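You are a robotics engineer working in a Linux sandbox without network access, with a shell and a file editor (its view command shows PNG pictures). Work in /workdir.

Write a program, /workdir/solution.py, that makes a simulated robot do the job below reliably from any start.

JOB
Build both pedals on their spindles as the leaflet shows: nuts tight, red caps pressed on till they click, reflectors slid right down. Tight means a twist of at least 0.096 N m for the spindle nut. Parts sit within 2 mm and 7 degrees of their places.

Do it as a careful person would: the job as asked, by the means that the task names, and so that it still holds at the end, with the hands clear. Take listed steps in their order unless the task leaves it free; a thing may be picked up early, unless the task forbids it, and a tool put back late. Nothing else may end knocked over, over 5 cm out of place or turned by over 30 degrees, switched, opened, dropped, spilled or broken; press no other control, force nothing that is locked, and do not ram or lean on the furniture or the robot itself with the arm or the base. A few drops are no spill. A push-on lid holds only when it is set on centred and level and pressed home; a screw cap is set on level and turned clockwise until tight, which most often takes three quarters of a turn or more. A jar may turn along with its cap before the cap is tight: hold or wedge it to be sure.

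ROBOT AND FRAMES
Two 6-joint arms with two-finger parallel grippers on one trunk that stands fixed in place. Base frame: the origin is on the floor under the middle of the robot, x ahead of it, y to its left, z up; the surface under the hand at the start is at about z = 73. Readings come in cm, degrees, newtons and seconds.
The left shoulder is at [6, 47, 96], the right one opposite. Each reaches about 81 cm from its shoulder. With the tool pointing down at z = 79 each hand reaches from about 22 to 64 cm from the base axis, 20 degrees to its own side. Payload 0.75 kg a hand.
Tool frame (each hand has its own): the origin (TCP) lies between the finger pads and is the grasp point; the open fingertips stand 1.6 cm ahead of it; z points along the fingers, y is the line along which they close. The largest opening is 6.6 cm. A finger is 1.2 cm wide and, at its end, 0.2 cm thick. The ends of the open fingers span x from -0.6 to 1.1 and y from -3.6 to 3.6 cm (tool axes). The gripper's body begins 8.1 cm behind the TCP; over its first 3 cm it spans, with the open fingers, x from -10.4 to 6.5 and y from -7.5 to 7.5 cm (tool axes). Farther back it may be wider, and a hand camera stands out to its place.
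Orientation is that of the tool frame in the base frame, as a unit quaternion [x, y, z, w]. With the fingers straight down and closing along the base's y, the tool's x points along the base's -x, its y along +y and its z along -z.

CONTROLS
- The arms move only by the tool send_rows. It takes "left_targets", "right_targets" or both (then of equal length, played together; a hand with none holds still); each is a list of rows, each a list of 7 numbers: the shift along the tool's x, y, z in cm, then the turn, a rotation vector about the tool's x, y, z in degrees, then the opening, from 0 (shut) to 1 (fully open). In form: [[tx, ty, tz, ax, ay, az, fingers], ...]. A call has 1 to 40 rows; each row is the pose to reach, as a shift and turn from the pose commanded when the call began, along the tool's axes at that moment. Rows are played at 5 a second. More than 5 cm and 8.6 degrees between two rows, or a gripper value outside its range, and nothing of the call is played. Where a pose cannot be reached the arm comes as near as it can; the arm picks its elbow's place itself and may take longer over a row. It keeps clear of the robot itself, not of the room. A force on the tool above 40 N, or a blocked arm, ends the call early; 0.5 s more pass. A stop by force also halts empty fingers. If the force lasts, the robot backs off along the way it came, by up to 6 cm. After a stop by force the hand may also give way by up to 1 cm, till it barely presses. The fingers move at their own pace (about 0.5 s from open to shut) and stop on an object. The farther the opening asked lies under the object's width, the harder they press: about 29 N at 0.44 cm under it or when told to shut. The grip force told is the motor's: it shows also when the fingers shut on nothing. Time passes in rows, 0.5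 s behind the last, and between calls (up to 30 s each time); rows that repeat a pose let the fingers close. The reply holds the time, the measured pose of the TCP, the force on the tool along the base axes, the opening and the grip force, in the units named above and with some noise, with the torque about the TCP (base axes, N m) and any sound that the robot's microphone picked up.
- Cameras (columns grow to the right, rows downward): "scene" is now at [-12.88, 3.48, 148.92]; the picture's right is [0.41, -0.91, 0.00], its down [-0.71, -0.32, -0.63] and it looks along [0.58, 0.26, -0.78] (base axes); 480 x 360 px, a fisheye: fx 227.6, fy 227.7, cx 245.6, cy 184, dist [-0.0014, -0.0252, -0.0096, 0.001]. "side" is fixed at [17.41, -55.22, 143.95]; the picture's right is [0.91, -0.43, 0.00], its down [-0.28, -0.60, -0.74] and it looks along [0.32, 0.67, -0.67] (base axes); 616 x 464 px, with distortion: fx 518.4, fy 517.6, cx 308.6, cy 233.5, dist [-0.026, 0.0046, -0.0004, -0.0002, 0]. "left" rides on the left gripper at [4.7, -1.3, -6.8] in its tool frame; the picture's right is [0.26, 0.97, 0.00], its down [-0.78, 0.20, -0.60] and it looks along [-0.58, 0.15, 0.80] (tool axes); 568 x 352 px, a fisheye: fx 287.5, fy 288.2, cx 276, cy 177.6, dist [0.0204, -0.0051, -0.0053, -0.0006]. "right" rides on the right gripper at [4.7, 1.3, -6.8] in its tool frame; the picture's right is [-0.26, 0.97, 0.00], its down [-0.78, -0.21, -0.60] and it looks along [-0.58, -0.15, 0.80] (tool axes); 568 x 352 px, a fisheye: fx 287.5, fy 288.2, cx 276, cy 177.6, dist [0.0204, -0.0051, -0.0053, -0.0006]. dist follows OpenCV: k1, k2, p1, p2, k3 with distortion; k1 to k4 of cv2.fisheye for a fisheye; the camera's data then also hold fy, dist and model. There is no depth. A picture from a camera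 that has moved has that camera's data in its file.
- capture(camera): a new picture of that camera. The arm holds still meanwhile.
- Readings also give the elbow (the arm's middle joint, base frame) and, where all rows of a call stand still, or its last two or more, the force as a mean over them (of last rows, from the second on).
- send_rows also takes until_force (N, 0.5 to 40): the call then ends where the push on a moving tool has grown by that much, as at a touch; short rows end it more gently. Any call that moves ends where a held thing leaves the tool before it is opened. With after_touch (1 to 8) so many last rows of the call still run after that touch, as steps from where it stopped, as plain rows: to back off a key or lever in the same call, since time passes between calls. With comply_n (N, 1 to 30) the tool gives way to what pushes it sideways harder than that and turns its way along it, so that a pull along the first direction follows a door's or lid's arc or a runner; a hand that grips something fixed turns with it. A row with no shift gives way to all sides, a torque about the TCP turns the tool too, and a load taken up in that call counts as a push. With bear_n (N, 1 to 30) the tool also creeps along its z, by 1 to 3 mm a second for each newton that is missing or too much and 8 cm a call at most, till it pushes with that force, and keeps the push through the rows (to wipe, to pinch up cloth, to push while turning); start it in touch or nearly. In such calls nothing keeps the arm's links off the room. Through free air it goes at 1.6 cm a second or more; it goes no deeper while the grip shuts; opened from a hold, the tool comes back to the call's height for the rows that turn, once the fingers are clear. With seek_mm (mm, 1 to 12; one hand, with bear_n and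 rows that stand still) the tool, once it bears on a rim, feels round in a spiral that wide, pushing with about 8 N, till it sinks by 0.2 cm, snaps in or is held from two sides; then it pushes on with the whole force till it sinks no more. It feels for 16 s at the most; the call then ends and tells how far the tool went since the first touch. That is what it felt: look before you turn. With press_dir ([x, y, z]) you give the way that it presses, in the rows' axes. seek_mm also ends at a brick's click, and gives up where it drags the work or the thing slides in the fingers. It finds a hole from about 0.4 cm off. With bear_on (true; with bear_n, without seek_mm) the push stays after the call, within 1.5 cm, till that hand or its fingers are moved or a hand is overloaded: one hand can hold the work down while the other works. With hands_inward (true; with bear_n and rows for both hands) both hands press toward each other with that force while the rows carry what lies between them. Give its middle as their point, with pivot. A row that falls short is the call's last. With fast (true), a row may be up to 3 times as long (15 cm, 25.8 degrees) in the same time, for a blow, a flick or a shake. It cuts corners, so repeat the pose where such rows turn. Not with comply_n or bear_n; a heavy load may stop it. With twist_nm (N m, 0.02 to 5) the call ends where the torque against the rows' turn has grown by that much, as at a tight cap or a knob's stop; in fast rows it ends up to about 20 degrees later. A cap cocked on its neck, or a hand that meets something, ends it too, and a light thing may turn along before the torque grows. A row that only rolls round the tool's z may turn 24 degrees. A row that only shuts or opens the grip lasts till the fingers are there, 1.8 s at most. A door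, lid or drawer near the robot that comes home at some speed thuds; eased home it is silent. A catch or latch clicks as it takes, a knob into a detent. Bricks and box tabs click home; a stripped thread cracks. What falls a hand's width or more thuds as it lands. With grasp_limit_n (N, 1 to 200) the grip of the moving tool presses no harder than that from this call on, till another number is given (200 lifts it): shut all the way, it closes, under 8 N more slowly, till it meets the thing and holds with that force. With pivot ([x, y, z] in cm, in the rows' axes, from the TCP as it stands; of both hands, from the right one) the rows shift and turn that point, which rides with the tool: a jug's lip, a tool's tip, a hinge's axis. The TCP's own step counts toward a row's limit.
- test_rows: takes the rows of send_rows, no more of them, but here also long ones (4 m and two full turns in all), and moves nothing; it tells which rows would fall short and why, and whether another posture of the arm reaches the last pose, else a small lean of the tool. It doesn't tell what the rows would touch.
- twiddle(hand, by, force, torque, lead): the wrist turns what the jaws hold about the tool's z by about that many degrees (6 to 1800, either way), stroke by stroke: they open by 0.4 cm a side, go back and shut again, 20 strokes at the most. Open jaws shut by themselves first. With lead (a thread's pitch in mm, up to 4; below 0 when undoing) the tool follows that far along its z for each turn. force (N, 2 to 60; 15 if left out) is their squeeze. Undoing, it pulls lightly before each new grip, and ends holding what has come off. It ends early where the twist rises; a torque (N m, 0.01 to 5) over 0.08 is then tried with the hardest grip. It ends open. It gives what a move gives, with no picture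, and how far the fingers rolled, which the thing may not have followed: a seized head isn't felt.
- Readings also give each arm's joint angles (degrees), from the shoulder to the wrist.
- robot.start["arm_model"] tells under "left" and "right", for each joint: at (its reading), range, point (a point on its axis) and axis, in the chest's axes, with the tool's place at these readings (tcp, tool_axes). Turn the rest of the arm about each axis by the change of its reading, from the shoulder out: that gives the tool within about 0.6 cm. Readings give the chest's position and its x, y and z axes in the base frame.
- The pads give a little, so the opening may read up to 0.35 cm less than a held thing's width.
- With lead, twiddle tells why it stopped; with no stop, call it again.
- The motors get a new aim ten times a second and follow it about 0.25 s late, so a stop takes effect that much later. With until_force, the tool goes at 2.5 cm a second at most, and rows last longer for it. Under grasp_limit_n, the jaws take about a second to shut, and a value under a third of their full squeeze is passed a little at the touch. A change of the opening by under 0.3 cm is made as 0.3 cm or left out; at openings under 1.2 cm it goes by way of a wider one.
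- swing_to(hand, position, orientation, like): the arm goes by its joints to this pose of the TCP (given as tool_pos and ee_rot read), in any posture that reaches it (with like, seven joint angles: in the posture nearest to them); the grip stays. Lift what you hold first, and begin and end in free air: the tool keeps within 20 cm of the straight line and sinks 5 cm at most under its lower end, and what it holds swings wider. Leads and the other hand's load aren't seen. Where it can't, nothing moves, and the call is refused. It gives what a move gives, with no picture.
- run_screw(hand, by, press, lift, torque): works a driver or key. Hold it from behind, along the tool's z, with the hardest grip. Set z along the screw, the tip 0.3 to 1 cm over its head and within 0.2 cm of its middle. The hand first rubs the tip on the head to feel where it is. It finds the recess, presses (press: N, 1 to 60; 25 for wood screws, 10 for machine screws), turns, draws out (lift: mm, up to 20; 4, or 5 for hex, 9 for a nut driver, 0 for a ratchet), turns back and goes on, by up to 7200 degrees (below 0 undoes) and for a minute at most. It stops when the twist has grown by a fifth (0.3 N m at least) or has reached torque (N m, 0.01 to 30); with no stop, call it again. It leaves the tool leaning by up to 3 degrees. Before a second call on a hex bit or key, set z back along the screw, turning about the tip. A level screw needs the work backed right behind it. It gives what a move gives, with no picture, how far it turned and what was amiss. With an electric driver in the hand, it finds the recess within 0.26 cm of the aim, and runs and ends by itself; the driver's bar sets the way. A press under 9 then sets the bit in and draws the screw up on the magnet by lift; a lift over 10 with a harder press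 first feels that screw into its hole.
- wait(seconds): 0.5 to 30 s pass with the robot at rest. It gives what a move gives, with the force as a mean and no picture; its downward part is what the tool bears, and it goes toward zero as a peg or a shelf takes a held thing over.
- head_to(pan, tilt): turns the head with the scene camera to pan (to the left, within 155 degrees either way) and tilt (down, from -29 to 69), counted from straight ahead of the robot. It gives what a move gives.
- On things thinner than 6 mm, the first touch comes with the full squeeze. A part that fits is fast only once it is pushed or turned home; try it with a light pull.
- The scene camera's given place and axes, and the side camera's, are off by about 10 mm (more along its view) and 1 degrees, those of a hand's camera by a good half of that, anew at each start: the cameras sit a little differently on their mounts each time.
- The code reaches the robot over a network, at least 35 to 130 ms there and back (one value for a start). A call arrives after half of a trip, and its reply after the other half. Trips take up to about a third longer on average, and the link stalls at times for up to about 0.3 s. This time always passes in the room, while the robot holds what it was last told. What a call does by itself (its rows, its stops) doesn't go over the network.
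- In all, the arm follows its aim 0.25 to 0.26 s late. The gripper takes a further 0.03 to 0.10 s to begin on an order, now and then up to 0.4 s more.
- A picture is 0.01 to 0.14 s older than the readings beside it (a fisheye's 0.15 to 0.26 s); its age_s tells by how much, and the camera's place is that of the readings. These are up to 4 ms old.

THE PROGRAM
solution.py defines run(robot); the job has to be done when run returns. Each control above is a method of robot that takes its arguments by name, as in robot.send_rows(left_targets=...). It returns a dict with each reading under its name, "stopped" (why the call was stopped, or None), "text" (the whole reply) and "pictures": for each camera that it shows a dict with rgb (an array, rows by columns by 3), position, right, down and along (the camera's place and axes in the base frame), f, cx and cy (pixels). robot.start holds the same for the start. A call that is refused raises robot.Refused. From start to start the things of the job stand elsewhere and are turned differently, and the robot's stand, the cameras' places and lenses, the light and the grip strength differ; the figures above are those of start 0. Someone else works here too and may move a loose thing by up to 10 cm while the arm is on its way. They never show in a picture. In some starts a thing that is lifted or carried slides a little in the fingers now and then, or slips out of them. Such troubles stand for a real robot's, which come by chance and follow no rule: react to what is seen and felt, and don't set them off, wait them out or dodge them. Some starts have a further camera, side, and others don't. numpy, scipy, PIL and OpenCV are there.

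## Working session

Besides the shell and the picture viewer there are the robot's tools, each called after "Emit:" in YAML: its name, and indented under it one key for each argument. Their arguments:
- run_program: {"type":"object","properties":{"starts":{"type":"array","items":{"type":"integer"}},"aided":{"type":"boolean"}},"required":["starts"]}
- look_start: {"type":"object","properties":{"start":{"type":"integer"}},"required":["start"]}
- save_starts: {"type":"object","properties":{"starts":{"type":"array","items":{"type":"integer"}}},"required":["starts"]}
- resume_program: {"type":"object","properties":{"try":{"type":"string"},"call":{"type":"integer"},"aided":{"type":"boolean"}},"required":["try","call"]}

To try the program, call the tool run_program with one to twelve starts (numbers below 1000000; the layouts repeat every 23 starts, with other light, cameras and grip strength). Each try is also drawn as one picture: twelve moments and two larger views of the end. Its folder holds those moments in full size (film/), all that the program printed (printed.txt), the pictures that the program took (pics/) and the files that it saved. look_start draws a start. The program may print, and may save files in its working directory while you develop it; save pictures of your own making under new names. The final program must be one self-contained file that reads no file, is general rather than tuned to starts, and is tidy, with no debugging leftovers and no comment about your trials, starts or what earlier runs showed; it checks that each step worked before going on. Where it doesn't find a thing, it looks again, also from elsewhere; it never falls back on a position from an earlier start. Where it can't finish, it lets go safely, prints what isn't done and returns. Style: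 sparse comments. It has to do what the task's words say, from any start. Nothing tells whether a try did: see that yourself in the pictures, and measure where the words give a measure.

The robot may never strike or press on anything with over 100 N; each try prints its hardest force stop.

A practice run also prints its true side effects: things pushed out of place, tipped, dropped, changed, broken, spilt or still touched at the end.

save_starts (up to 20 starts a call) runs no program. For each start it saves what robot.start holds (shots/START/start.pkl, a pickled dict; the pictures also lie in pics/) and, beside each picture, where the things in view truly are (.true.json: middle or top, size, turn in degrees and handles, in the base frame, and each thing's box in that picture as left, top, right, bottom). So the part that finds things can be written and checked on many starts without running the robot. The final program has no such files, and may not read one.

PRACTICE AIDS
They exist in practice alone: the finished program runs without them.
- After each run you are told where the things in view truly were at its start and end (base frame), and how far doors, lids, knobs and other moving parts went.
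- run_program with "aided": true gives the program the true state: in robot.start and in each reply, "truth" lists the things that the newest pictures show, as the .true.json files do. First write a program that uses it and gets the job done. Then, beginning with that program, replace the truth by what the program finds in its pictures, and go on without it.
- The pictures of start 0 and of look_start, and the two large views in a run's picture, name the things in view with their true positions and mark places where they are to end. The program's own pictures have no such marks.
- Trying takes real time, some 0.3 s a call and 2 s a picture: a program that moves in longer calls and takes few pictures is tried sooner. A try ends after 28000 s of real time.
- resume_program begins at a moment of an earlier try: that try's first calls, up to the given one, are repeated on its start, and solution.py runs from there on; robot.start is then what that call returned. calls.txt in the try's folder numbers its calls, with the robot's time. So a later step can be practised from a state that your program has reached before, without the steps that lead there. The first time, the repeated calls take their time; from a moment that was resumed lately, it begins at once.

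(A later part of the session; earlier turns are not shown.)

Emit:
run_program:
  starts: [0]
  aided: true

```text
start 0: the program ran to its end; ended at 9 s after 13 calls; force stops 0; side effects: none; picture: runs/003_start0/film.png
truly, at the start (base frame, cm): pedal body middle [65.6, 16.8, 77.7], turned 28.0 degrees; pedal bearing middle [55.5, 16.0, 75.3], turned -90.0 degrees; amber reflector middle [54.5, 24.0, 77.0], turned -90.0 degrees; amber reflector middle [54.5, 29.5, 77.0], turned -90.0 degrees; pedal body middle [64.7, -15.7, 77.7], turned 19.0 degrees; pedal bearing middle [55.5, -17.0, 75.3], turned -90.0 degrees; amber reflector middle [54.5, -25.0, 77.0], turned -90.0 degrees; amber reflector middle [54.5, -30.5, 77.0], turned -90.0 degrees; spindle nut middle [42.9, 14.9, 74.6], turned 28.0 degrees; dust cap middle [36.8, 20.6, 74.1], turned -153.0 degrees; spindle nut middle [47.0, -17.0, 74.6], turned -90.0 degrees; dust cap middle [41.9, -23.9, 75.3], turned -177.0 degrees; blue nipple driver middle [36.2, 49.0, 79.6], turned -90.0 degrees; rim plug middle [25.3, 47.6, 75.2], turned -90.0 degrees; driver holder middle [36.0, 49.0, 75.3], turned -90.0 degrees; rim plug middle [21.7, 47.6, 75.2], turned -90.0 degrees
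truly, at the end (base frame, cm): pedal body middle [65.6, 16.8, 77.7], turned 28.0 degrees; pedal bearing middle [55.5, 16.0, 75.3], turned -90.0 degrees; amber reflector middle [54.5, 24.0, 77.0], turned -90.0 degrees; amber reflector middle [54.5, 29.5, 77.0], turned -90.0 degrees; pedal body middle [64.7, -15.7, 77.7], turned 19.0 degrees; pedal bearing middle [55.5, -17.0, 75.3], turned -90.0 degrees; amber reflector middle [54.5, -25.0, 77.0], turned -90.0 degrees; amber reflector middle [54.5, -30.5, 77.0], turned -90.0 degrees; spindle nut middle [42.9, 14.9, 74.6], turned 28.0 degrees; dust cap middle [36.8, 20.6, 74.1], turned -153.0 degrees; spindle nut middle [47.0, -17.0, 74.6], turned -90.0 degrees; dust cap middle [41.9, -23.9, 75.3], turned -177.0 degrees; pedal holder middle [58.5, -0.5, 79.6], turned -90.0 degrees; pedal parts board middle [56.5, -0.5, 74.7], turned -90.0 degrees; pedal leaflet middle [83.8, 1.3, 86.3], turned -91.0 degrees; blue nipple driver middle [36.2, 49.0, 79.6], turned -90.0 degrees
0.1, 100.9, 61.1]
right_elbow: [14.3, -31.91, 121.27]
chest position: [-0.0, 0.01, 95.99]
chest axes: [[1.0, 0.0, 0.0], [0.0, 1.0, 0.0], [0.0, 0.0, 1.0]]
head pan, tilt: [-0.1, 45.0]
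== acap ['left'] ['taken']
taken
== b [] []
time: 5.5
left_tool_pos: [49.55, 22.08, 94.28]
left_ee_rot: [0.257, 0.966, 0.005, -0.01]
left_force: [-8.2, 4.2, -0.9]
left_moment: [0.06, 0.19, 0.04]
left_width: 6.6
left_grip_force: 0.1
left_joint angles: [29.8, 32.0, 0.0, 65.8, -0.2, 83.6, 0.0]
left_elbow: [24.2, 36.61, 118.29]
right_tool_pos: [49.86, -21.92, 94.75]
right_ee_rot: [-0.258, 0.966, -0.001, -0.003]
right_force: [1.3, 1.6, 2.4]
right_moment: [-0.13, 0.13, -0.01]
right_width: 6.6
right_grip_force: 0.0
right_joint angles: [29.8, 31.8, 0.0, 65.2, 0.0, 83.4, -0.2]
right_elbow: [24.1, -36.6, 118.4]
chest position: [-0.0, 0.01, 95.99]
chest axes: [[1.0, 0.0, 0.0], [0.0, 1.0, 0.0], [0.0, 0.0, 1.0]]
head pan, tilt: [-0.1, 45.0]
== bcap ['right'] ['taken']
taken
== c [] []
time: 7.1
left_tool_pos: [54.01, 14.25, 91.58]
left_ee_rot: [0.292, 0.933, -0.062, 0.199]
left_force: [3.1, -0.8, 4.5]
left_moment: [0.12, 0.14, -0.02]
left_width: 6.6
left_grip_force: 0.0
left_joint angles: [34.2, 32.5, 0.0, 73.6, 0.3, 49.9, -0.7]
left_elbow: [23.49, 35.1, 118.12]
right_tool_pos: [49.87, -21.95, 94.63]
right_ee_rot: [-0.259, 0.966, 0.0, -0.004]
right_force: [-0.7, -0.6, 2.1]
right_moment: [-0.1, 0.11, -0.02]
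right_width: 6.6
right_grip_force: 0.1
right_joint angles: [29.7, 31.9, 0.0, 65.3, 0.1, 83.3, -0.4]
right_elbow: [24.1, -36.59, 118.31]
chest position: [-0.0, 0.01, 95.99]
chest axes: [[1.0, 0.0, 0.0], [0.0, 1.0, 0.0], [0.0, 0.0, 1.0]]
head pan, tilt: [-0.1, 45.0]
== ccap ['left'] ['taken']
taken
== d [] []
time: 8.5
left_tool_pos: [54.0, 14.16, 91.46]
left_ee_rot: [0.292, 0.933, -0.063, 0.201]
left_force: [2.0, -2.5, 2.7]
left_moment: [0.09, 0.18, 0.04]
left_width: 6.6
left_grip_force: 0.0
left_joint angles: [34.3, 32.5, 0.0, 73.7, 0.3, 49.5, -0.7]
left_elbow: [23.49, 35.1, 118.12]
right_tool_pos: [57.43, -20.1, 89.12]
right_ee_rot: [-0.259, 0.959, 0.028, 0.111]
right_force: [-10.0, -5.0, 0.9]
right_moment: [-0.09, 0.15, 0.02]
right_width: 6.6
right_grip_force: 0.0
right_joint angles: [27.5, 40.8, 0.0, 61.2, 0.5, 64.8, -2.9]
right_elbow: [27.4, -35.88, 114.8]
chest position: [-0.0, 0.01, 95.99]
chest axes: [[1.0, 0.0, 0.0], [0.0, 1.0, 0.0], [0.0, 0.0, 1.0]]
head pan, tilt: [-0.1, 45.0]
== dcap ['right'] ['taken']
taken
== side ['side'] ['taken']
taken
== scene ['scene'] ['taken']
taken
```

```bash
cd /workdir; ls -R runs/003_start0; cut -c1-700 runs/003_start0/printed.txt | head -42; cat runs/003_start0/calls.txt
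```

```text
runs/003_start0:
calls.txt
film
film.png
log.pkl
pics
printed.txt
solution.py

runs/003_start0/film:
00_0s.png
01_0s.png
02_5s.png
03_5s.png
04_5s.png
05_5s.png
06_9s.png
07_9s.png
08_9s.png
09_9s.png
10_9s.png
11_9s.png

runs/003_start0/pics:
000_left.json
000_left.png
000_right.json
000_right.png
000_scene.json
000_scene.png
000_side.json
000_side.png
005_left.json
005_left.png
008_right.json
008_right.png
010_left.json
010_left.png
012_right.json
012_right.png
013_side.json
013_side.png
014_scene.json
014_scene.png
/workdir/runs/003_start0 ['Refused', 'start']
dict_keys(['stopped', 'text', 'time', 'left_tool_pos', 'left_ee_rot', 'left_force', 'left_moment', 'left_width', 'left_grip_force', 'left_joint angles', 'left_elbow', 'right_tool_pos', 'right_ee_rot', 'right_force', 'right_moment', 'right_width', 'right_grip_force', 'right_joint angles', 'right_elbow', 'chest position', 'chest axes', 'head pan, tilt', 'truth', 'pictures', 'arm_model'])
[{'name': 'pedal body', 'centre': [65.6, 16.8, 77.7], 'size': [8.7, 2.5, 7.0], 'yaw': 28.0, 'tilt': 0, 'foot_top_z': [74.2, 81.2]}, {'name': 'pedal bearing', 'centre': [55.5, 16.0, 75.3], 'size': [1.9, 1.9, 0.6], 'yaw': -90.0, 'tilt': 0, 'foot_top_z': [75.0, 75.6]}, {'name': 'amber reflector', 'centre': [54.5, 24.0, 77.0], 'size': [0.6, 1.4, 5.6], 'yaw': -90.0, 'tilt': 0, 'foot_top_z': [74.2, 79.8]}, {'name': 'amber reflector', 'centre': [54.5, 29.5, 77.0], 'size': [0.6, 1.4, 5.6], 'yaw': -90.0, 'tilt': 0, 'foot_top_z': [74.2, 79.8]}, {'name': 'pedal body', 'centre': [64.7, -15.7, 77.7], 'size': [8.7, 2.5, 7.0], 'yaw': 19.0, 'tilt': 0, 'foot_top_z': [74.2, 81.2]}, {'name': 'pedal bearing', '
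== rows [] ["left joints allow a turn about the tool's z of"]
time: 0.8
left_tool_pos: [35.92, 21.44, 105.54]
left_ee_rot: [0.0, 1.0, 0.006, -0.006]
left_force: [-4.9, 4.4, -4.5]
left_moment: [-0.15, -0.12, -0.01]
left_width: 6.6
left_grip_force: 0.1
left_joint angles: [40.6, 7.3, 0.0, 81.7, 0.0, 92.1, 40.5]
left_elbow: [13.39, 40.69, 125.0]
right_tool_pos: [28.36, -6.22, 106.58]
right_ee_rot: [-0.001, 1.0, -0.005, -0.004]
right_force: [-0.4, 0.7, 1.2]
right_moment: [-0.07, -0.02, 0.01]
right_width: 6.6
right_grip_force: 0.1
right_joint angles: [61.3, 23.0, 0.0, 56.8, 0.1, 100.9, 61.1]
right_elbow: [14.3, -31.91, 121.27]
left joints allow a turn about the tool's z of: [210.0, -130.0]
chest position: [-0.0, 0.01, 95.99]
chest axes: [[1.0, 0.0, 0.0], [0.0, 1.0, 0.0], [0.0, 0.0, 1.0]]
head pan, tilt: [24.0, 50.9]
== test [] ['left hand would fall short']
left hand would fall short: row 1 (row 1: the arm is stretched; short by 11.7 cm and 0.0 degrees; no clear posture reaches the last pose from here)
== head [] []
time: 2.4
left_tool_pos: [35.93, 21.43, 105.6]
left_ee_rot: [0.0, 1.0, 0.006, -0.006]
left_force: [-4.4, 3.5, -4.2]
left_moment: [-0.14, -0.12, 0.0]
left_width: 6.6
left_grip_force: 0.2
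left_joint angles: [40.6, 7.3, 0.0, 81.6, -0.1, 92.1, 40.5]
left_elbow: [13.39, 40.69, 125.0]
right_tool_pos: [28.36, -6.23, 106.57]
right_ee_rot: [-0.001, 1.0, -0.005, -0.004]
right_force: [1.0, 1.6, 1.0]
right_moment: [-0.09, -0.04, 0.0]
right_width: 6.6
1 0.8 s send_rows
2 0.9 s test_rows
3 2.4 s head_to
4 3.7 s swing_to
5 3.8 s capture
6 5.5 s swing_to
7 5.6 s capture
8 7.1 s swing_to
9 7.2 s capture
10 8.5 s swing_to
11 8.6 s capture
12 8.7 s capture
13 8.9 s capture
```

```bash
cd /workdir; cat > dev/mont.py <<'EOF'
import sys, cv2, numpy as np
# usage: mont.py out scale cols files... ; file may carry :x0,y0,x1,y1
out, sc, cols = sys.argv[1], float(sys.argv[2]), int(sys.argv[3])
ims=[]
for a in sys.argv[4:]:
    f,*c=a.split(':'); im=cv2.imread(f)
    if c:
        x0,y0,x1,y1=map(int,c[0].split(',')); im=im[y0:y1,x0:x1]
    im=cv2.resize(im,None,fx=sc,fy=sc,interpolation=cv2.INTER_CUBIC if sc>1 else cv2.INTER_AREA)
    cv2.putText(im,f.split('/')[-1][:-4],(4,14),0,0.45,(0,255,255),1)
    ims.append(im)
H=max(i.shape[0] for i in ims);W=max(i.shape[1] for i in ims)
rows=(len(ims)+cols-1)//cols
M=np.zeros((rows*H,cols*W,3),np.uint8)
for k,i in enumerate(ims): M[k//cols*H:k//cols*H+i.shape[0],k%cols*W:k%cols*W+i.shape[1]]=i
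cv2.imwrite(out,M)
EOF
P=runs/003_start0/pics; python3 dev/mont.py /tmp/a.png 1.5 2 $P/005_left.png $P/008_right.png $P/010_left.png $P/012_right.png $P/013_side.png $P/014_scene.png
```

```text
(no output)
```

View /tmp/a.png

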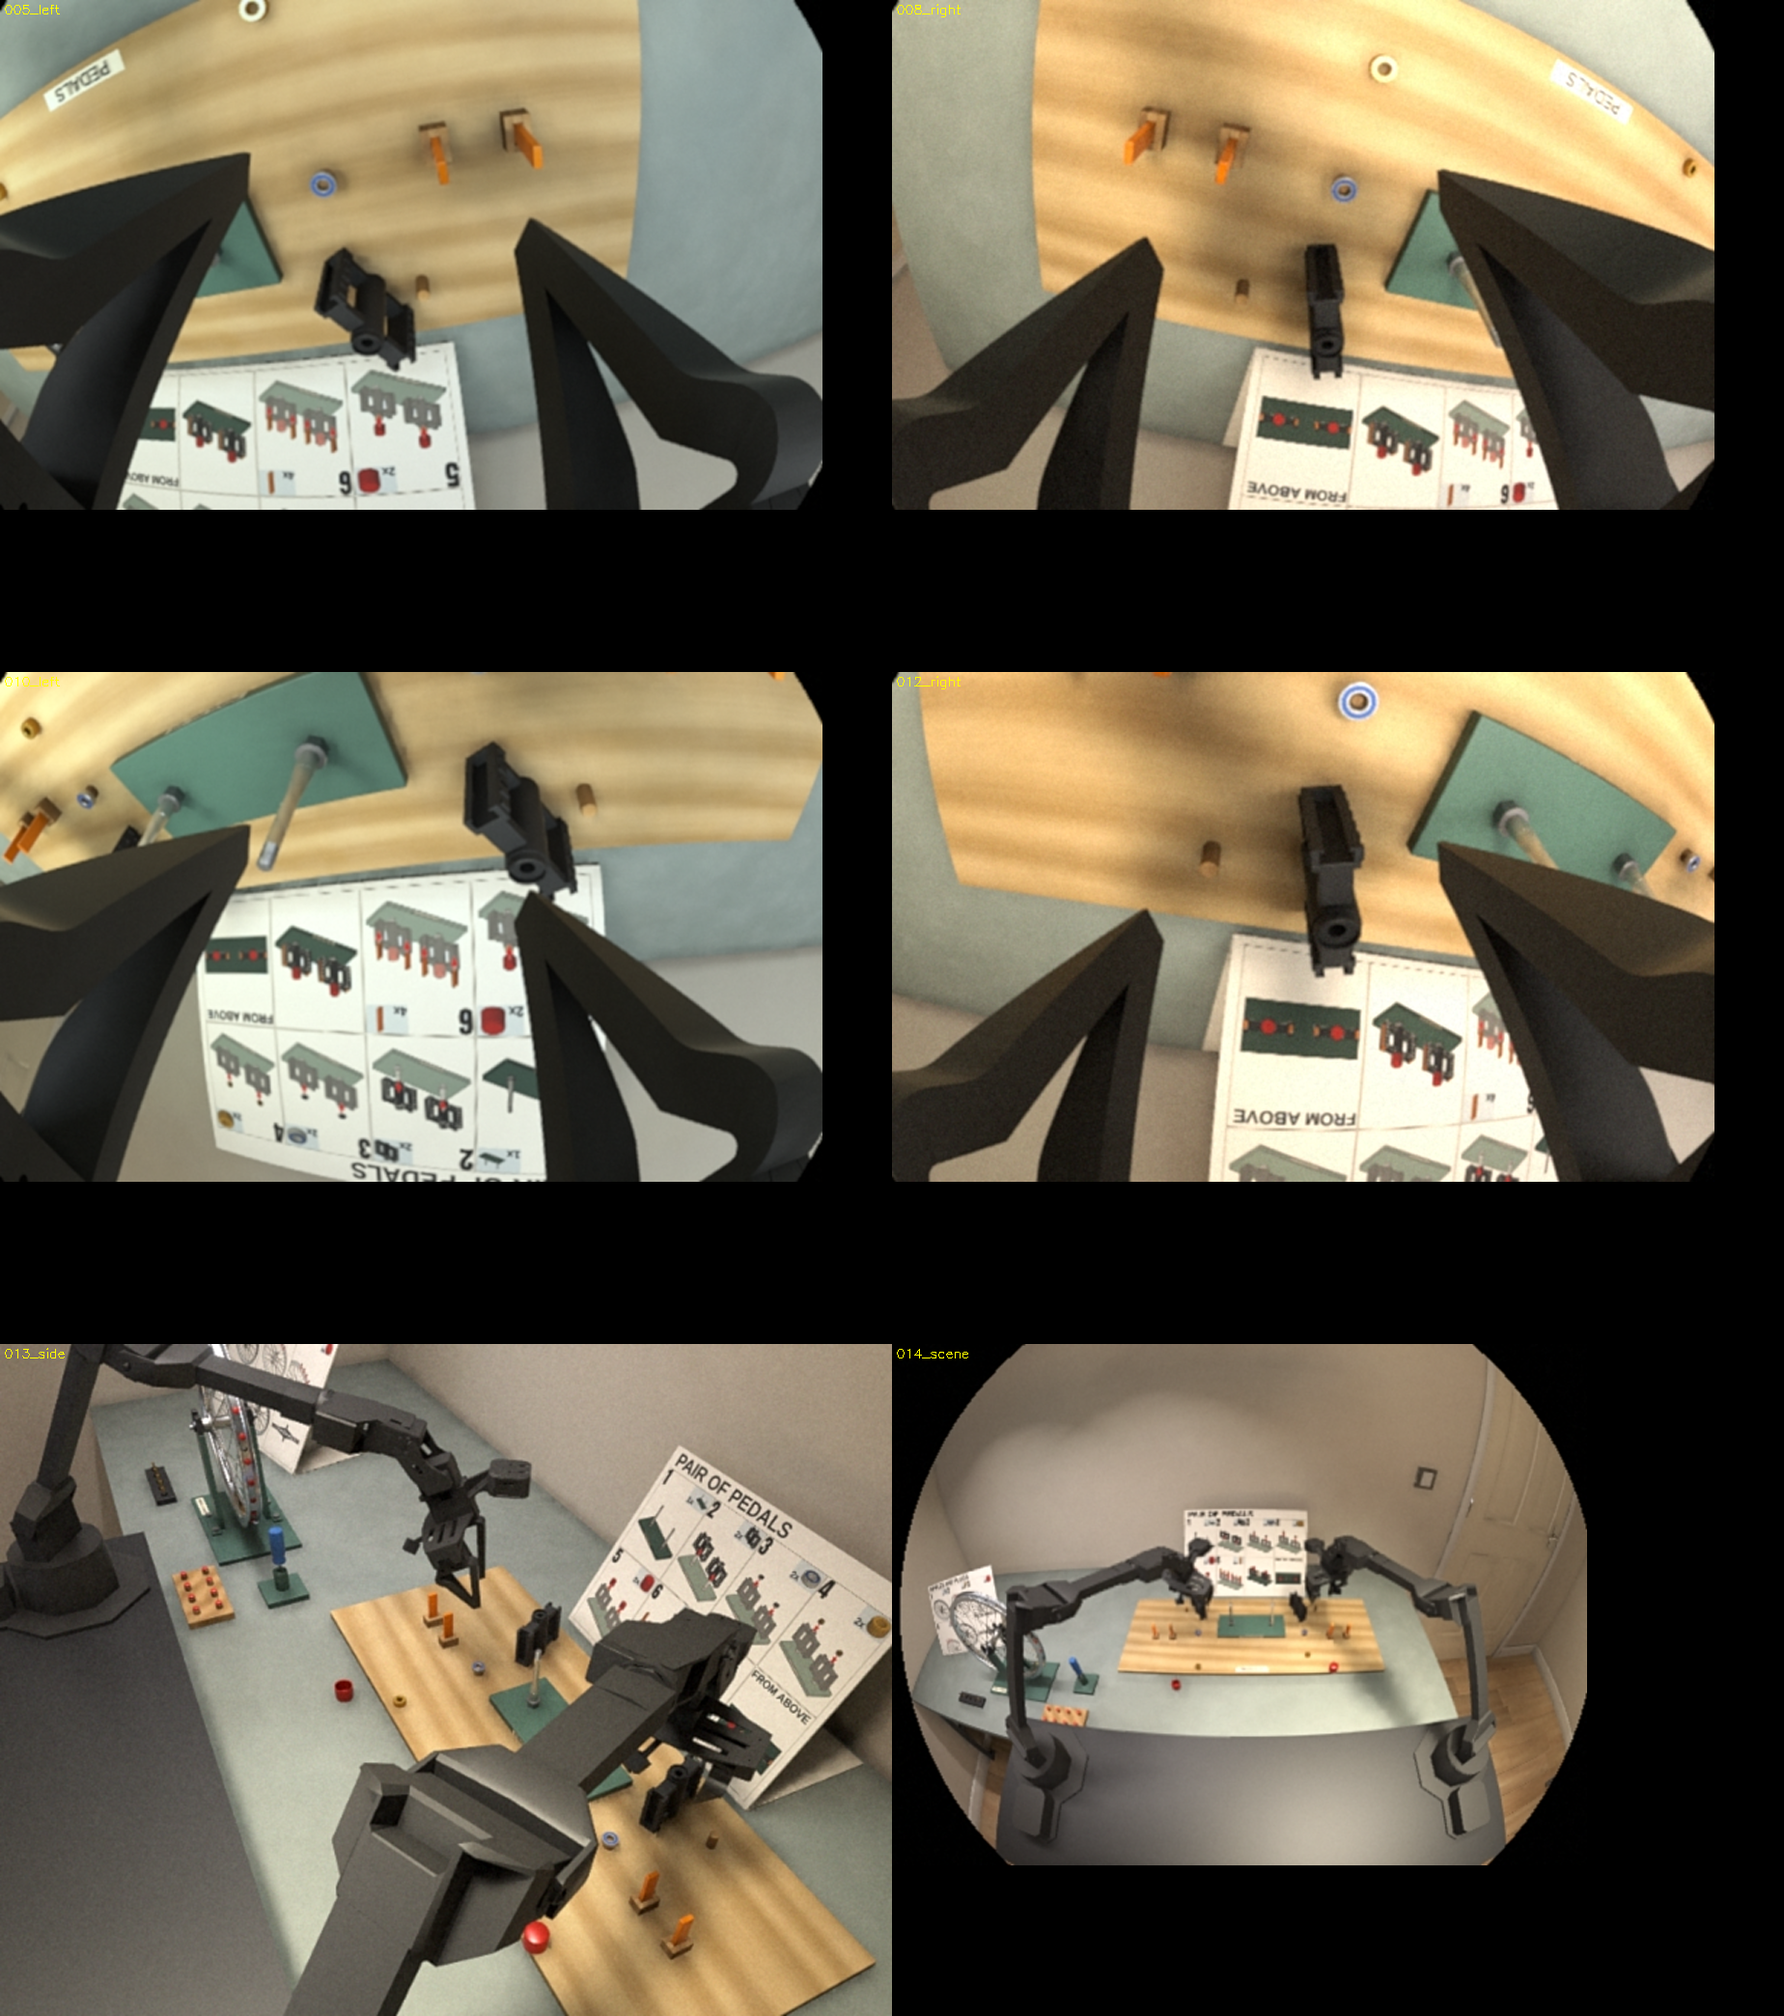

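```bash
cd /workdir; python3 dev/mont.py /tmp/a.png 0.62 4 $(for s in 1 2 3 4 5 6 7 8 9 10 11 12 13 14 24 25 26 27 28 29; do echo shots/$s/pics/000_right.png; done); python3 -c "
import pickle,numpy as np
from scipy.spatial.transform import Rotation as R
np.set_printoptions(precision=3,suppress=True)
for s in range(0,40,3):
    st=pickle.load(open(f'shots/{s}/start.pkl','rb'))
    o=f'{s} '
    for c in ('left','right'):
        p=st['pictures'][c]; Rt=R.from_quat(st[c+'_ee_rot']).as_matrix()
        o+=f\"{p['rgb'].shape[:2]} {p['f']} {p['cx']} {p['cy']} {p['model']} {Rt.T@(p['position']-st[c+'_tool_pos'])} {Rt.T@p['along']} \"
    p=st['pictures']['scene']; o+=f\"| {p['rgb'].shape[:2]} {p['f']} {p['model']}\"
    p=st['pictures']['side']; o+=f\"| {p['rgb'].shape[:2]} {p['f']} {p['model']} {p['position']}\"
    print(o)
"
```

```text
0 (352, 568) 287.5 276.0 177.6 fisheye [ 4.734 -1.256 -6.753] [-0.576  0.154  0.803] (352, 568) 287.5 276.0 177.6 fisheye [ 4.778  1.222 -6.734] [-0.577 -0.154  0.802] | (360, 480) 227.6 fisheye| (464, 616) 518.4 radial [ 17.41 -55.22 143.95]
3 (352, 568) 287.5 276.0 177.6 fisheye [ 4.785 -1.249 -6.76 ] [-0.578  0.153  0.801] (352, 568) 287.5 276.0 177.6 fisheye [ 4.709  1.298 -6.748] [-0.577 -0.153  0.802] | (360, 480) 227.6 fisheye| (464, 616) 460.2 radial [ 34.97   6.53 172.07]
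6 (352, 568) 287.5 276.0 177.6 fisheye [ 4.758 -1.249 -6.74 ] [-0.576  0.154  0.803] (352, 568) 287.5 276.0 177.6 fisheye [ 4.686  1.291 -6.716] [-0.577 -0.154  0.802] | (360, 480) 227.6 fisheye| (464, 616) 500.2 radial [ 26.72  -5.95 168.93]
9 (352, 568) 287.5 276.0 177.6 fisheye [ 4.728 -1.249 -6.779] [-0.576  0.154  0.803] (352, 568) 287.5 276.0 177.6 fisheye [ 4.738  1.302 -6.735] [-0.576 -0.154  0.803] | (360, 480) 227.6 fisheye| (464, 616) 559.1 radial [ 36.76   1.34 171.18]
12 (352, 568) 287.5 276.0 177.6 fisheye [ 4.727 -1.214 -6.757] [-0.578  0.151  0.802] (352, 568) 287.5 276.0 177.6 fisheye [ 4.729  1.231 -6.755] [-0.579 -0.155  0.801] | (360, 480) 227.6 fisheye| (464, 616) 522.2 radial [ 27.88 -17.49 166.14]
15 (352, 568) 287.5 276.0 177.6 fisheye [ 4.724 -1.249 -6.728] [-0.577  0.151  0.803] (352, 568) 287.5 276.0 177.6 fisheye [ 4.701  1.192 -6.705] [-0.578 -0.154  0.801] | (360, 480) 227.6 fisheye| (464, 616) 506.4 radial [ 32.45  45.83 155.36]
18 (352, 568) 287.5 276.0 177.6 fisheye [ 4.744 -1.273 -6.777] [-0.576  0.153  0.803] (352, 568) 287.5 276.0 177.6 fisheye [ 4.814  1.259 -6.717] [-0.579 -0.152  0.801] | (360, 480) 227.6 fisheye| (464, 616) 549.6 radial [ 26.67  -1.43 168.89]
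21 (352, 568) 287.5 276.0 177.6 fisheye [ 4.782 -1.242 -6.745] [-0.577  0.153  0.802] (352, 568) 287.5 276.0 177.6 fisheye [ 4.741  1.305 -6.743] [-0.577 -0.153  0.802] | (360, 480) 227.6 fisheye| (464, 616) 552.9 radial [ 26.44 -25.74 172.44]
24 (352, 568) 287.5 276.0 177.6 fisheye [ 4.745 -1.269 -6.761] [-0.577  0.155  0.802] (352, 568) 287.5 276.0 177.6 fisheye [ 4.791  1.262 -6.725] [-0.577 -0.152  0.803] | (360, 480) 227.6 fisheye| (464, 616) 567.5 radial [ 22.97 -74.77 131.35]
27 (352, 568) 287.5 276.0 177.6 fisheye [ 4.785 -1.229 -6.76 ] [-0.578  0.153  0.802] (352, 568) 287.5 276.0 177.6 fisheye [ 4.741  1.305 -6.721] [-0.577 -0.153  0.802] | (360, 480) 227.6 fisheye| (464, 616) 536.2 radial [ 25.57 -16.05 168.82]
30 (352, 568) 287.5 276.0 177.6 fisheye [ 4.764 -1.266 -6.752] [-0.578  0.154  0.801] (352, 568) 287.5 276.0 177.6 fisheye [ 4.82   1.253 -6.704] [-0.578 -0.152  0.802] | (360, 480) 227.6 fisheye| (464, 616) 436.8 radial [ 31.47 -25.5  165.33]
33 (352, 568) 287.5 276.0 177.6 fisheye [ 4.758 -1.212 -6.774] [-0.576  0.156  0.803] (352, 568) 287.5 276.0 177.6 fisheye [ 4.739  1.235 -6.762] [-0.577 -0.151  0.803] | (360, 480) 227.6 fisheye| (464, 616) 600.4 radial [ 30.7   12.75 168.46]
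36 (352, 568) 287.5 276.0 177.6 fisheye [ 4.728 -1.236 -6.733] [-0.576  0.152  0.803] (352, 568) 287.5 276.0 177.6 fisheye [ 4.751  1.219 -6.727] [-0.576 -0.153  0.803] | (360, 480) 227.6 fisheye| (464, 616) 458.2 radial [ 24.78 -13.03 166.21]
39 (352, 568) 287.5 276.0 177.6 fisheye [ 4.755 -1.252 -6.768] [-0.579  0.153  0.801] (352, 568) 287.5 276.0 177.6 fisheye [ 4.627  1.264 -6.555] [-0.579 -0.154  0.8  ] | (360, 480) 227.6 fisheye| (464, 616) 487.7 radial [ 35.99   5.79 170.75]
```

View /tmp/a.png

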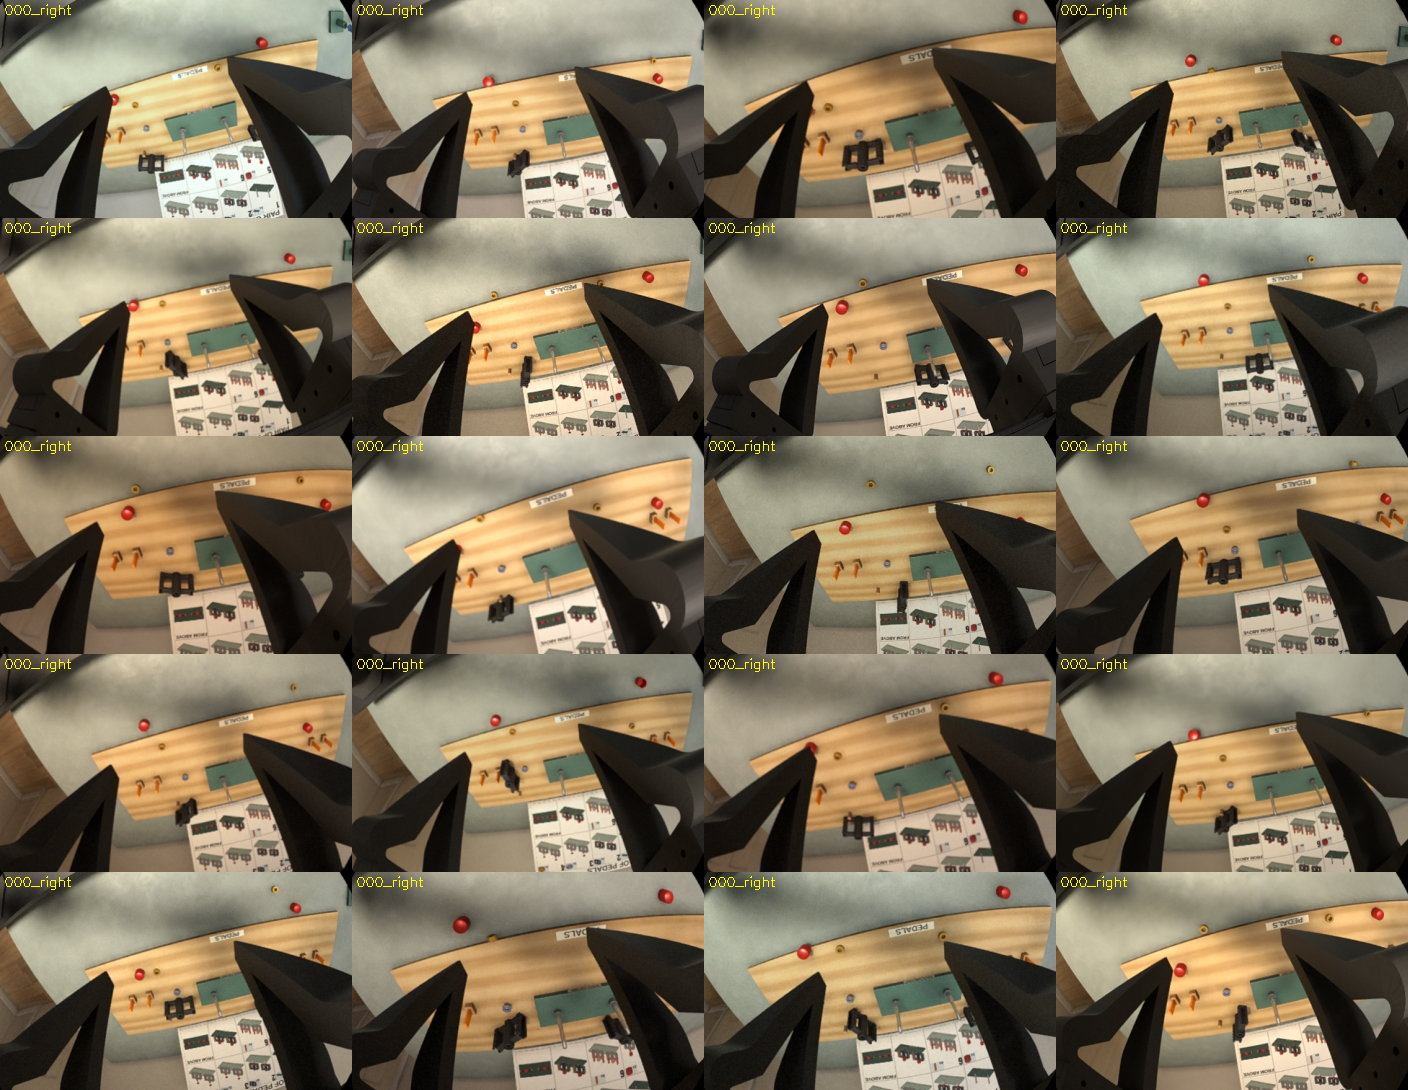

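```bash
cd /workdir; cat > dev/kin.py <<'EOF'
import numpy as np, pickle
from scipy.spatial.transform import Rotation as Rot
D=np.pi/180
def rx(a): c,s=np.cos(a*D),np.sin(a*D); return np.array([[1,0,0],[0,c,-s],[0,s,c]])
def ry(a): c,s=np.cos(a*D),np.sin(a*D); return np.array([[c,0,s],[0,1,0],[-s,0,c]])
def rz(a): c,s=np.cos(a*D),np.sin(a*D); return np.array([[c,-s,0],[s,c,0],[0,0,1]])
def rv(v): return Rot.from_rotvec(np.asarray(v,float)*D).as_matrix()
def lg(R): return Rot.from_matrix(R).as_rotvec()/D
def T(R,p):
    M=np.eye(4); M[:3,:3]=R; M[:3,3]=p; return M
def inv(M): return T(M[:3,:3].T,-M[:3,:3].T@M[:3,3])
def orient(az,tilt,flip=False): return rz(az)@ry(180-tilt)@(rz(180) if flip else np.eye(3))
SG={'left':-1,'right':1}
SH={'left':np.array([6,47,96.]),'right':np.array([6,-47,96.])}
UP=np.array([5.955,0,30.]); FORE=30.0; HAND=19.97
LO=np.array([-175,-104,2,-175,-105,-175.]); HI=np.array([175,70,178,175,126,175.])
def fk(h,q):
    s=SG[h]; A=rz(s*q[0]); e=SH[h]+A@ry(q[1])@UP; B=A@ry(q[1]+q[2]-90); w=e+B[:,0]*FORE
    R=B@rx(s*q[3])@ry(q[4])@rx(s*q[5])@ry(90)
    return T(R,w+HAND*R[:,2])
def ik(h,M):
    s=SG[h]; w=M[:3,3]-HAND*M[:3,2]-SH[h]
    az=np.arctan2(w[1],w[0])/D; r=np.hypot(w[0],w[1]); d=np.linalg.norm(w); L=np.linalg.norm(UP)
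    if d>L+FORE-1e-6: return []
    a=np.arccos((L*L+d*d-FORE**2)/(2*L*d))/D; b=np.arccos((FORE**2+d*d-L*L)/(2*FORE*d))/D
    el=np.arctan2(w[2],r)/D
    q1=90-(el+a)-np.arctan2(UP[0],UP[2])/D; q2=(b-el)+90-q1
    W=(rz(az)@ry(q1+q2-90)).T@M[:3,:3]@ry(-90)
    out=[]
    for sg in (1,-1):
        p=sg*np.arccos(np.clip(W[0,0],-1,1))/D
        r4=np.arctan2(sg*W[1,0],-sg*W[2,0])/D; r6=np.arctan2(sg*W[0,1],sg*W[0,2])/D
        q=np.array([s*az,q1,q2,s*r4,p,s*r6])
        if np.all(q>=LO) and np.all(q<=HI): out.append(q)
    return out
def reach(h,M): return np.linalg.norm(M[:3,3]-HAND*M[:3,2]-SH[h])
def pose(r,h): return T(Rot.from_quat(r[h+'_ee_rot']).as_matrix(),r[h+'_tool_pos'])
def joints(r,h): return np.array(r[h+'_joint angles'])[[0,1,3,4,5,6]]
def q7(q): return [float(v) for v in (q[0],q[1],0,q[2],q[3],q[4],q[5])]
def azim(h,p): return np.arctan2(p[1]-SH[h][1],p[0]-SH[h][0])/D
def campose(p): return T(np.array([p['right'],p['down'],p['along']]).T,p['position'])
EOF
cat > solution.py <<'EOF'
import sys; sys.path.insert(0,'/workdir/dev')
from kin import *
import time
def run(robot):
    log=[('start',robot.start,None)]
    y0=-0.5
    def go(h,p,daz,tilt,flip=False,tag=''):
        p=np.array(p,float); 
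        M=T(orient(azim(h,p)+daz,tilt,flip),p); qs=ik(h,M)
        if not qs: print('no ik',h,p,daz,tilt,flip,reach(h,M)); return
        try: robot.swing_to(hand=h,position=p.tolist(),orientation=Rot.from_matrix(M[:3,:3]).as_quat().tolist(),like=q7(qs[0]))
        except robot.Refused as e: print('refused',p,e); return
        robot.wait(seconds=1)
        r=robot.capture(camera=h); rr=robot.wait(seconds=0.5)
        log.append((h,rr,r['pictures'][h],M)); print(len(log)-1,h,p,daz,tilt,flip,np.round(qs[0]-joints(rr,h),1),rr['stopped'])
    t=time.time()
    h='right'
    go(h,[50,-22,95],0,10)
    go(h,[62,-18,87],0,25)
    go(h,[63,-17,85],-25,35)
    go(h,[62,-18,85],35,35)
    go(h,[56,-8,90],0,35)
    go(h,[57.5,-6.5,88],0,40)
    go(h,[54,-20,90],0,20)
    go(h,[55,-18,79],0,10)
    go(h,[52,-22,90],0,20)
    go(h,[53,-27.5,84],-20,30)
    go(h,[47,-18,88],0,0)
    go(h,[47,-18,79],0,0)
    go(h,[42,-23.5,80],0,10)
    go(h,[45,-20,98],20,30)
    go(h,[45,-20,98],20,30,True)
    go(h,[55,-17,90],20,30,True)
    go(h,[64.7,-15.7,90],15,35,True)
    go(h,[64.7,-15.7,84],15,35,True)
    go(h,[62,-12,92],15,40,True)
    go(h,[58.5,-5.5,92],15,40,True)
    go(h,[58.5,-5.5,88],15,40,True)
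    go(h,[55,-17,90],15,35,True)
    go(h,[55.5,-17,79],15,30,True)
    go(h,[54.5,-25,90],15,30,True)
    go(h,[54.5,-27.5,84],15,30,True)
    go(h,[40,-30,100],15,30,True)
    h='left'
    go(h,[40,22,92],0,0)
    go(h,[36.8,20.6,79],0,0)
    go(h,[42.9,14.9,79],0,0)
    go(h,[55,20,92],0,20)
    go(h,[63,18,85],0,30)
    go(h,[63,18,85],-25,40)
    go(h,[55,20,98],0,20)
    log.append(('side',None,robot.capture(camera='side')['pictures']['side'],None))
    print(time.time()-t)
    pickle.dump(log,open('log.pkl','wb'))
EOF
python3 -c "
import sys; sys.path.insert(0,'dev')
from kin import *
for s in range(4):
  st=pickle.load(open(f'shots/{s}/start.pkl','rb'))
  for h in SG:
    q=np.array(st['arm_model'][h]['at'])[[0,1,3,4,5,6]]
    print(np.round(fk(h,q)[:3,3]-pose(st,h)[:3,3],2), np.round(ik(h,pose(st,h))[0]-q,2))
"
```

```text
[-0.02  0.01 -0.01] [-0.   -0.05  0.05 -0.   -0.13  0.06]
[-0.03 -0.    0.02] [-0.03 -0.03  0.07  0.02 -0.11 -0.  ]
[-0. -0. -0.] [-0.02 -0.05  0.06  0.03 -0.09  0.03]
[-0.01 -0.01  0.02] [ 0.02 -0.07  0.16 -0.05 -0.18  0.01]
[ 0.01 -0.   -0.02] [ 0.03 -0.1   0.07 -0.05 -0.09  0.03]
[-0.01 -0.02  0.01] [ 0.01  0.05 -0.05 -0.02 -0.01  0.04]
[-0.02 -0.01  0.01] [-0.01  0.01  0.01 -0.04 -0.05 -0.03]
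[-0.   -0.   -0.01] [ 0.04 -0.08  0.14 -0.1  -0.15  0.03]
```

Emit:
run_program:
  starts: [0]

```text
start 0: the program ran to its end; ended at 141 s after 133 calls; force stops 0; side effects: none; picture: runs/004_start0/film.png
truly, at the start (base frame, cm): pedal body middle [65.6, 16.8, 77.7], turned 28.0 degrees; pedal bearing middle [55.5, 16.0, 75.3], turned -90.0 degrees; amber reflector middle [54.5, 24.0, 77.0], turned -90.0 degrees; amber reflector middle [54.5, 29.5, 77.0], turned -90.0 degrees; pedal body middle [64.7, -15.7, 77.7], turned 19.0 degrees; pedal bearing middle [55.5, -17.0, 75.3], turned -90.0 degrees; amber reflector middle [54.5, -25.0, 77.0], turned -90.0 degrees; amber reflector middle [54.5, -30.5, 77.0], turned -90.0 degrees; spindle nut middle [42.9, 14.9, 74.6], turned 28.0 degrees; dust cap middle [36.8, 20.6, 74.1], turned -153.0 degrees; spindle nut middle [47.0, -17.0, 74.6], turned -90.0 degrees; dust cap middle [41.9, -23.9, 75.3], turned -177.0 degrees; blue nipple driver middle [36.2, 49.0, 79.6], turned -90.0 degrees; rim plug middle [25.3, 47.6, 75.2], turned -90.0 degrees; driver holder middle [36.0, 49.0, 75.3], turned -90.0 degrees; rim plug middle [21.7, 47.6, 75.2], turned -90.0 degrees
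truly, at the end (base frame, cm): pedal body middle [65.6, 16.8, 77.7], turned 28.0 degrees; pedal bearing middle [55.5, 16.0, 75.3], turned -90.0 degrees; amber reflector middle [54.5, 24.0, 77.0], turned -90.0 degrees; amber reflector middle [54.5, 29.5, 77.0], turned -90.0 degrees; pedal body middle [64.7, -15.7, 77.7], turned 19.0 degrees; pedal bearing middle [55.5, -17.0, 75.3], turned -90.0 degrees; amber reflector middle [54.5, -25.0, 77.0], turned -90.0 degrees; amber reflector middle [54.5, -30.5, 77.0], turned -90.0 degrees; spindle nut middle [42.9, 14.9, 74.6], turned 28.0 degrees; dust cap middle [36.8, 20.6, 74.1], turned -153.0 degrees; spindle nut middle [47.0, -17.0, 74.6], turned -90.0 degrees; dust cap middle [41.9, -23.9, 75.3], turned -177.0 degrees; pedal holder middle [58.5, -0.5, 79.6], turned -90.0 degrees; pedal parts board middle [56.5, -0.5, 74.7], turned -90.0 degrees; pedal leaflet middle [83.8, 1.3, 86.3], turned -91.0 degrees; blue nipple driver middle [36.2, 49.0, 79.6], turned -90.0 degrees
1 right [ 50. -22.  95.] 0 10 False [-0.2 -0.3 -0.3  0.1 -0.1 -0.3] None
2 right [ 62. -18.  87.] 0 25 False [-0.2 -0.6 -0.4  0.1 -0.6 -0.1] None
3 right [ 63. -17.  85.] -25 35 False [ 0.2 -0.4 -0.3 -0.3 -0.1  0.4] None
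4 right [ 62. -18.  85.] 35 35 False [-0.2 -0.6 -0.2  0.4 -0.  -0.1] None
5 right [56. -8. 90.] 0 35 False [ 0.2 -2.9 -0.   0.2 -0.3  0. ] None
6 right [57.5 -6.5 88. ] 0 40 False [ 0.1 -0.5 -0.4  0.3 -0.1 -0.2] None
7 right [ 54. -20.  90.] 0 20 False [-0.1 -2.5 -0.3 -0.1  0.5  0.2] None
8 right [ 55. -18.  79.] 0 10 False [ 0.1 -0.4 -0.5 -0.   0.1 -0. ] None
9 right [ 52. -22.  90.] 0 20 False [-0.1 -2.5 -0.2 -0.  -0.1  0.1] None
10 right [ 53.  -27.5  84. ] -20 30 False [-0.3 -1.3  0.   0.1 -0.3  0.2] None
11 right [ 47. -18.  88.] 0 0 False [ 0.2 -0.5 -0.5  0.1  0.  -0.1] None
12 right [ 47. -18.  79.] 0 0 False [ 0.2 -0.5  0.2 -0.  -0.5  0. ] None
13 right [ 42.  -23.5  80. ] 0 10 False [-0.3 -2.4  0.2  0.2 -0.5 -0.3] None
14 right [ 45. -20.  98.] 20 30 False [-0.1 -2.  -0.8  0.1  0.2  0. ] None
15 right [ 45. -20.  98.] 20 30 True [-0.  -1.9 -0.5  0.2 -0.2  0.1] None
16 right [ 55. -17.  90.] 20 30 True [-0.2 -0.3 -0.6  0.2 -0.3  0. ] None
17 right [ 64.7 -15.7  90. ] 15 35 True [-0.2 -0.4 -0.7  0.2  0.1 -0.2] None
18 right [ 64.7 -15.7  84. ] 15 35 True [-0.1 -0.5  0.   0.4 -0.3 -0.5] None
19 right [ 62. -12.  92.] 15 40 True [ 0.2 -2.9 -0.   0.4 -0.1 -0.4] None
20 right [58.5 -5.5 92. ] 15 40 True [ 0.1 -0.9 -0.6 -0.   0.1  0.4] None
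21 right [58.5 -5.5 88. ] 15 40 True [ 0.1 -0.6  0.1  0.2 -0.3 -0.1] None
22 right [ 55. -17.  90.] 15 35 True [-0.1 -2.5 -0.1 -0.2  0.   0.5] None
23 right [ 55.5 -17.   79. ] 15 30 True [ 0.2 -0.4 -0.6 -0.3 -0.2  0.3] None
24 right [ 54.5 -25.   90. ] 15 30 True [ 0.  -2.4 -0.3 -0.7  0.3  1. ] None
25 right [ 54.5 -27.5  84. ] 15 30 True [-0.2 -0.3 -0.2  0.2  0.   0.2] None
26 right [ 40. -30. 100.] 15 30 True [ 0.1 -1.7 -0.1  0.1  0.1 -0.2] None
27 left [40. 22. 92.] 0 0 False [-0.1 -0.3  0.1 -0.1 -0.2  0.2] None
28 left [36.8 20.6 79. ] 0 0 False [ 0.2 -0.3  0.2 -0.1 -0.5  0. ] None
29 left [42.9 14.9 79. ] 0 0 False [ 0.  -0.4 -0.4  0.1 -0.2 -0. ] None
30 left [55. 20. 92.] 0 20 False [-0.1 -2.5 -0.6  0.1 -0.3  0. ] None
31 left [63. 18. 85.] 0 30 False [-0.1 -0.4 -1.   0.2 -0.2 -0. ] None
32 left [63. 18. 85.] -25 40 False [-0.2 -1.6 -0.   0.2 -0.2 -0. ] None
33 left [55. 20. 98.] 0 20 False [ 0.2 -2.6 -0.7 -0.   0.1  0.3] None
89.32338380813599
```

```bash
cd /workdir; cat > dev/dump.py <<'EOF'
import sys,pickle,cv2,os
log=pickle.load(open(sys.argv[1]+'/log.pkl','rb')); os.makedirs('/tmp/p',exist_ok=True)
for i,e in enumerate(log):
    if len(e)>2 and isinstance(e[2],dict) and 'rgb' in e[2]: cv2.imwrite(f'/tmp/p/{i}.png',e[2]['rgb'][...,::-1])
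EOF
python3 dev/dump.py runs/004_start0; cd /tmp/p; python3 /workdir/dev/mont.py /tmp/a.png 0.8 3 3.png 4.png 6.png 8.png 10.png 12.png 16.png 17.png 18.png 21.png 23.png 25.png 28.png 31.png 32.png
```

```text
(no output)
```

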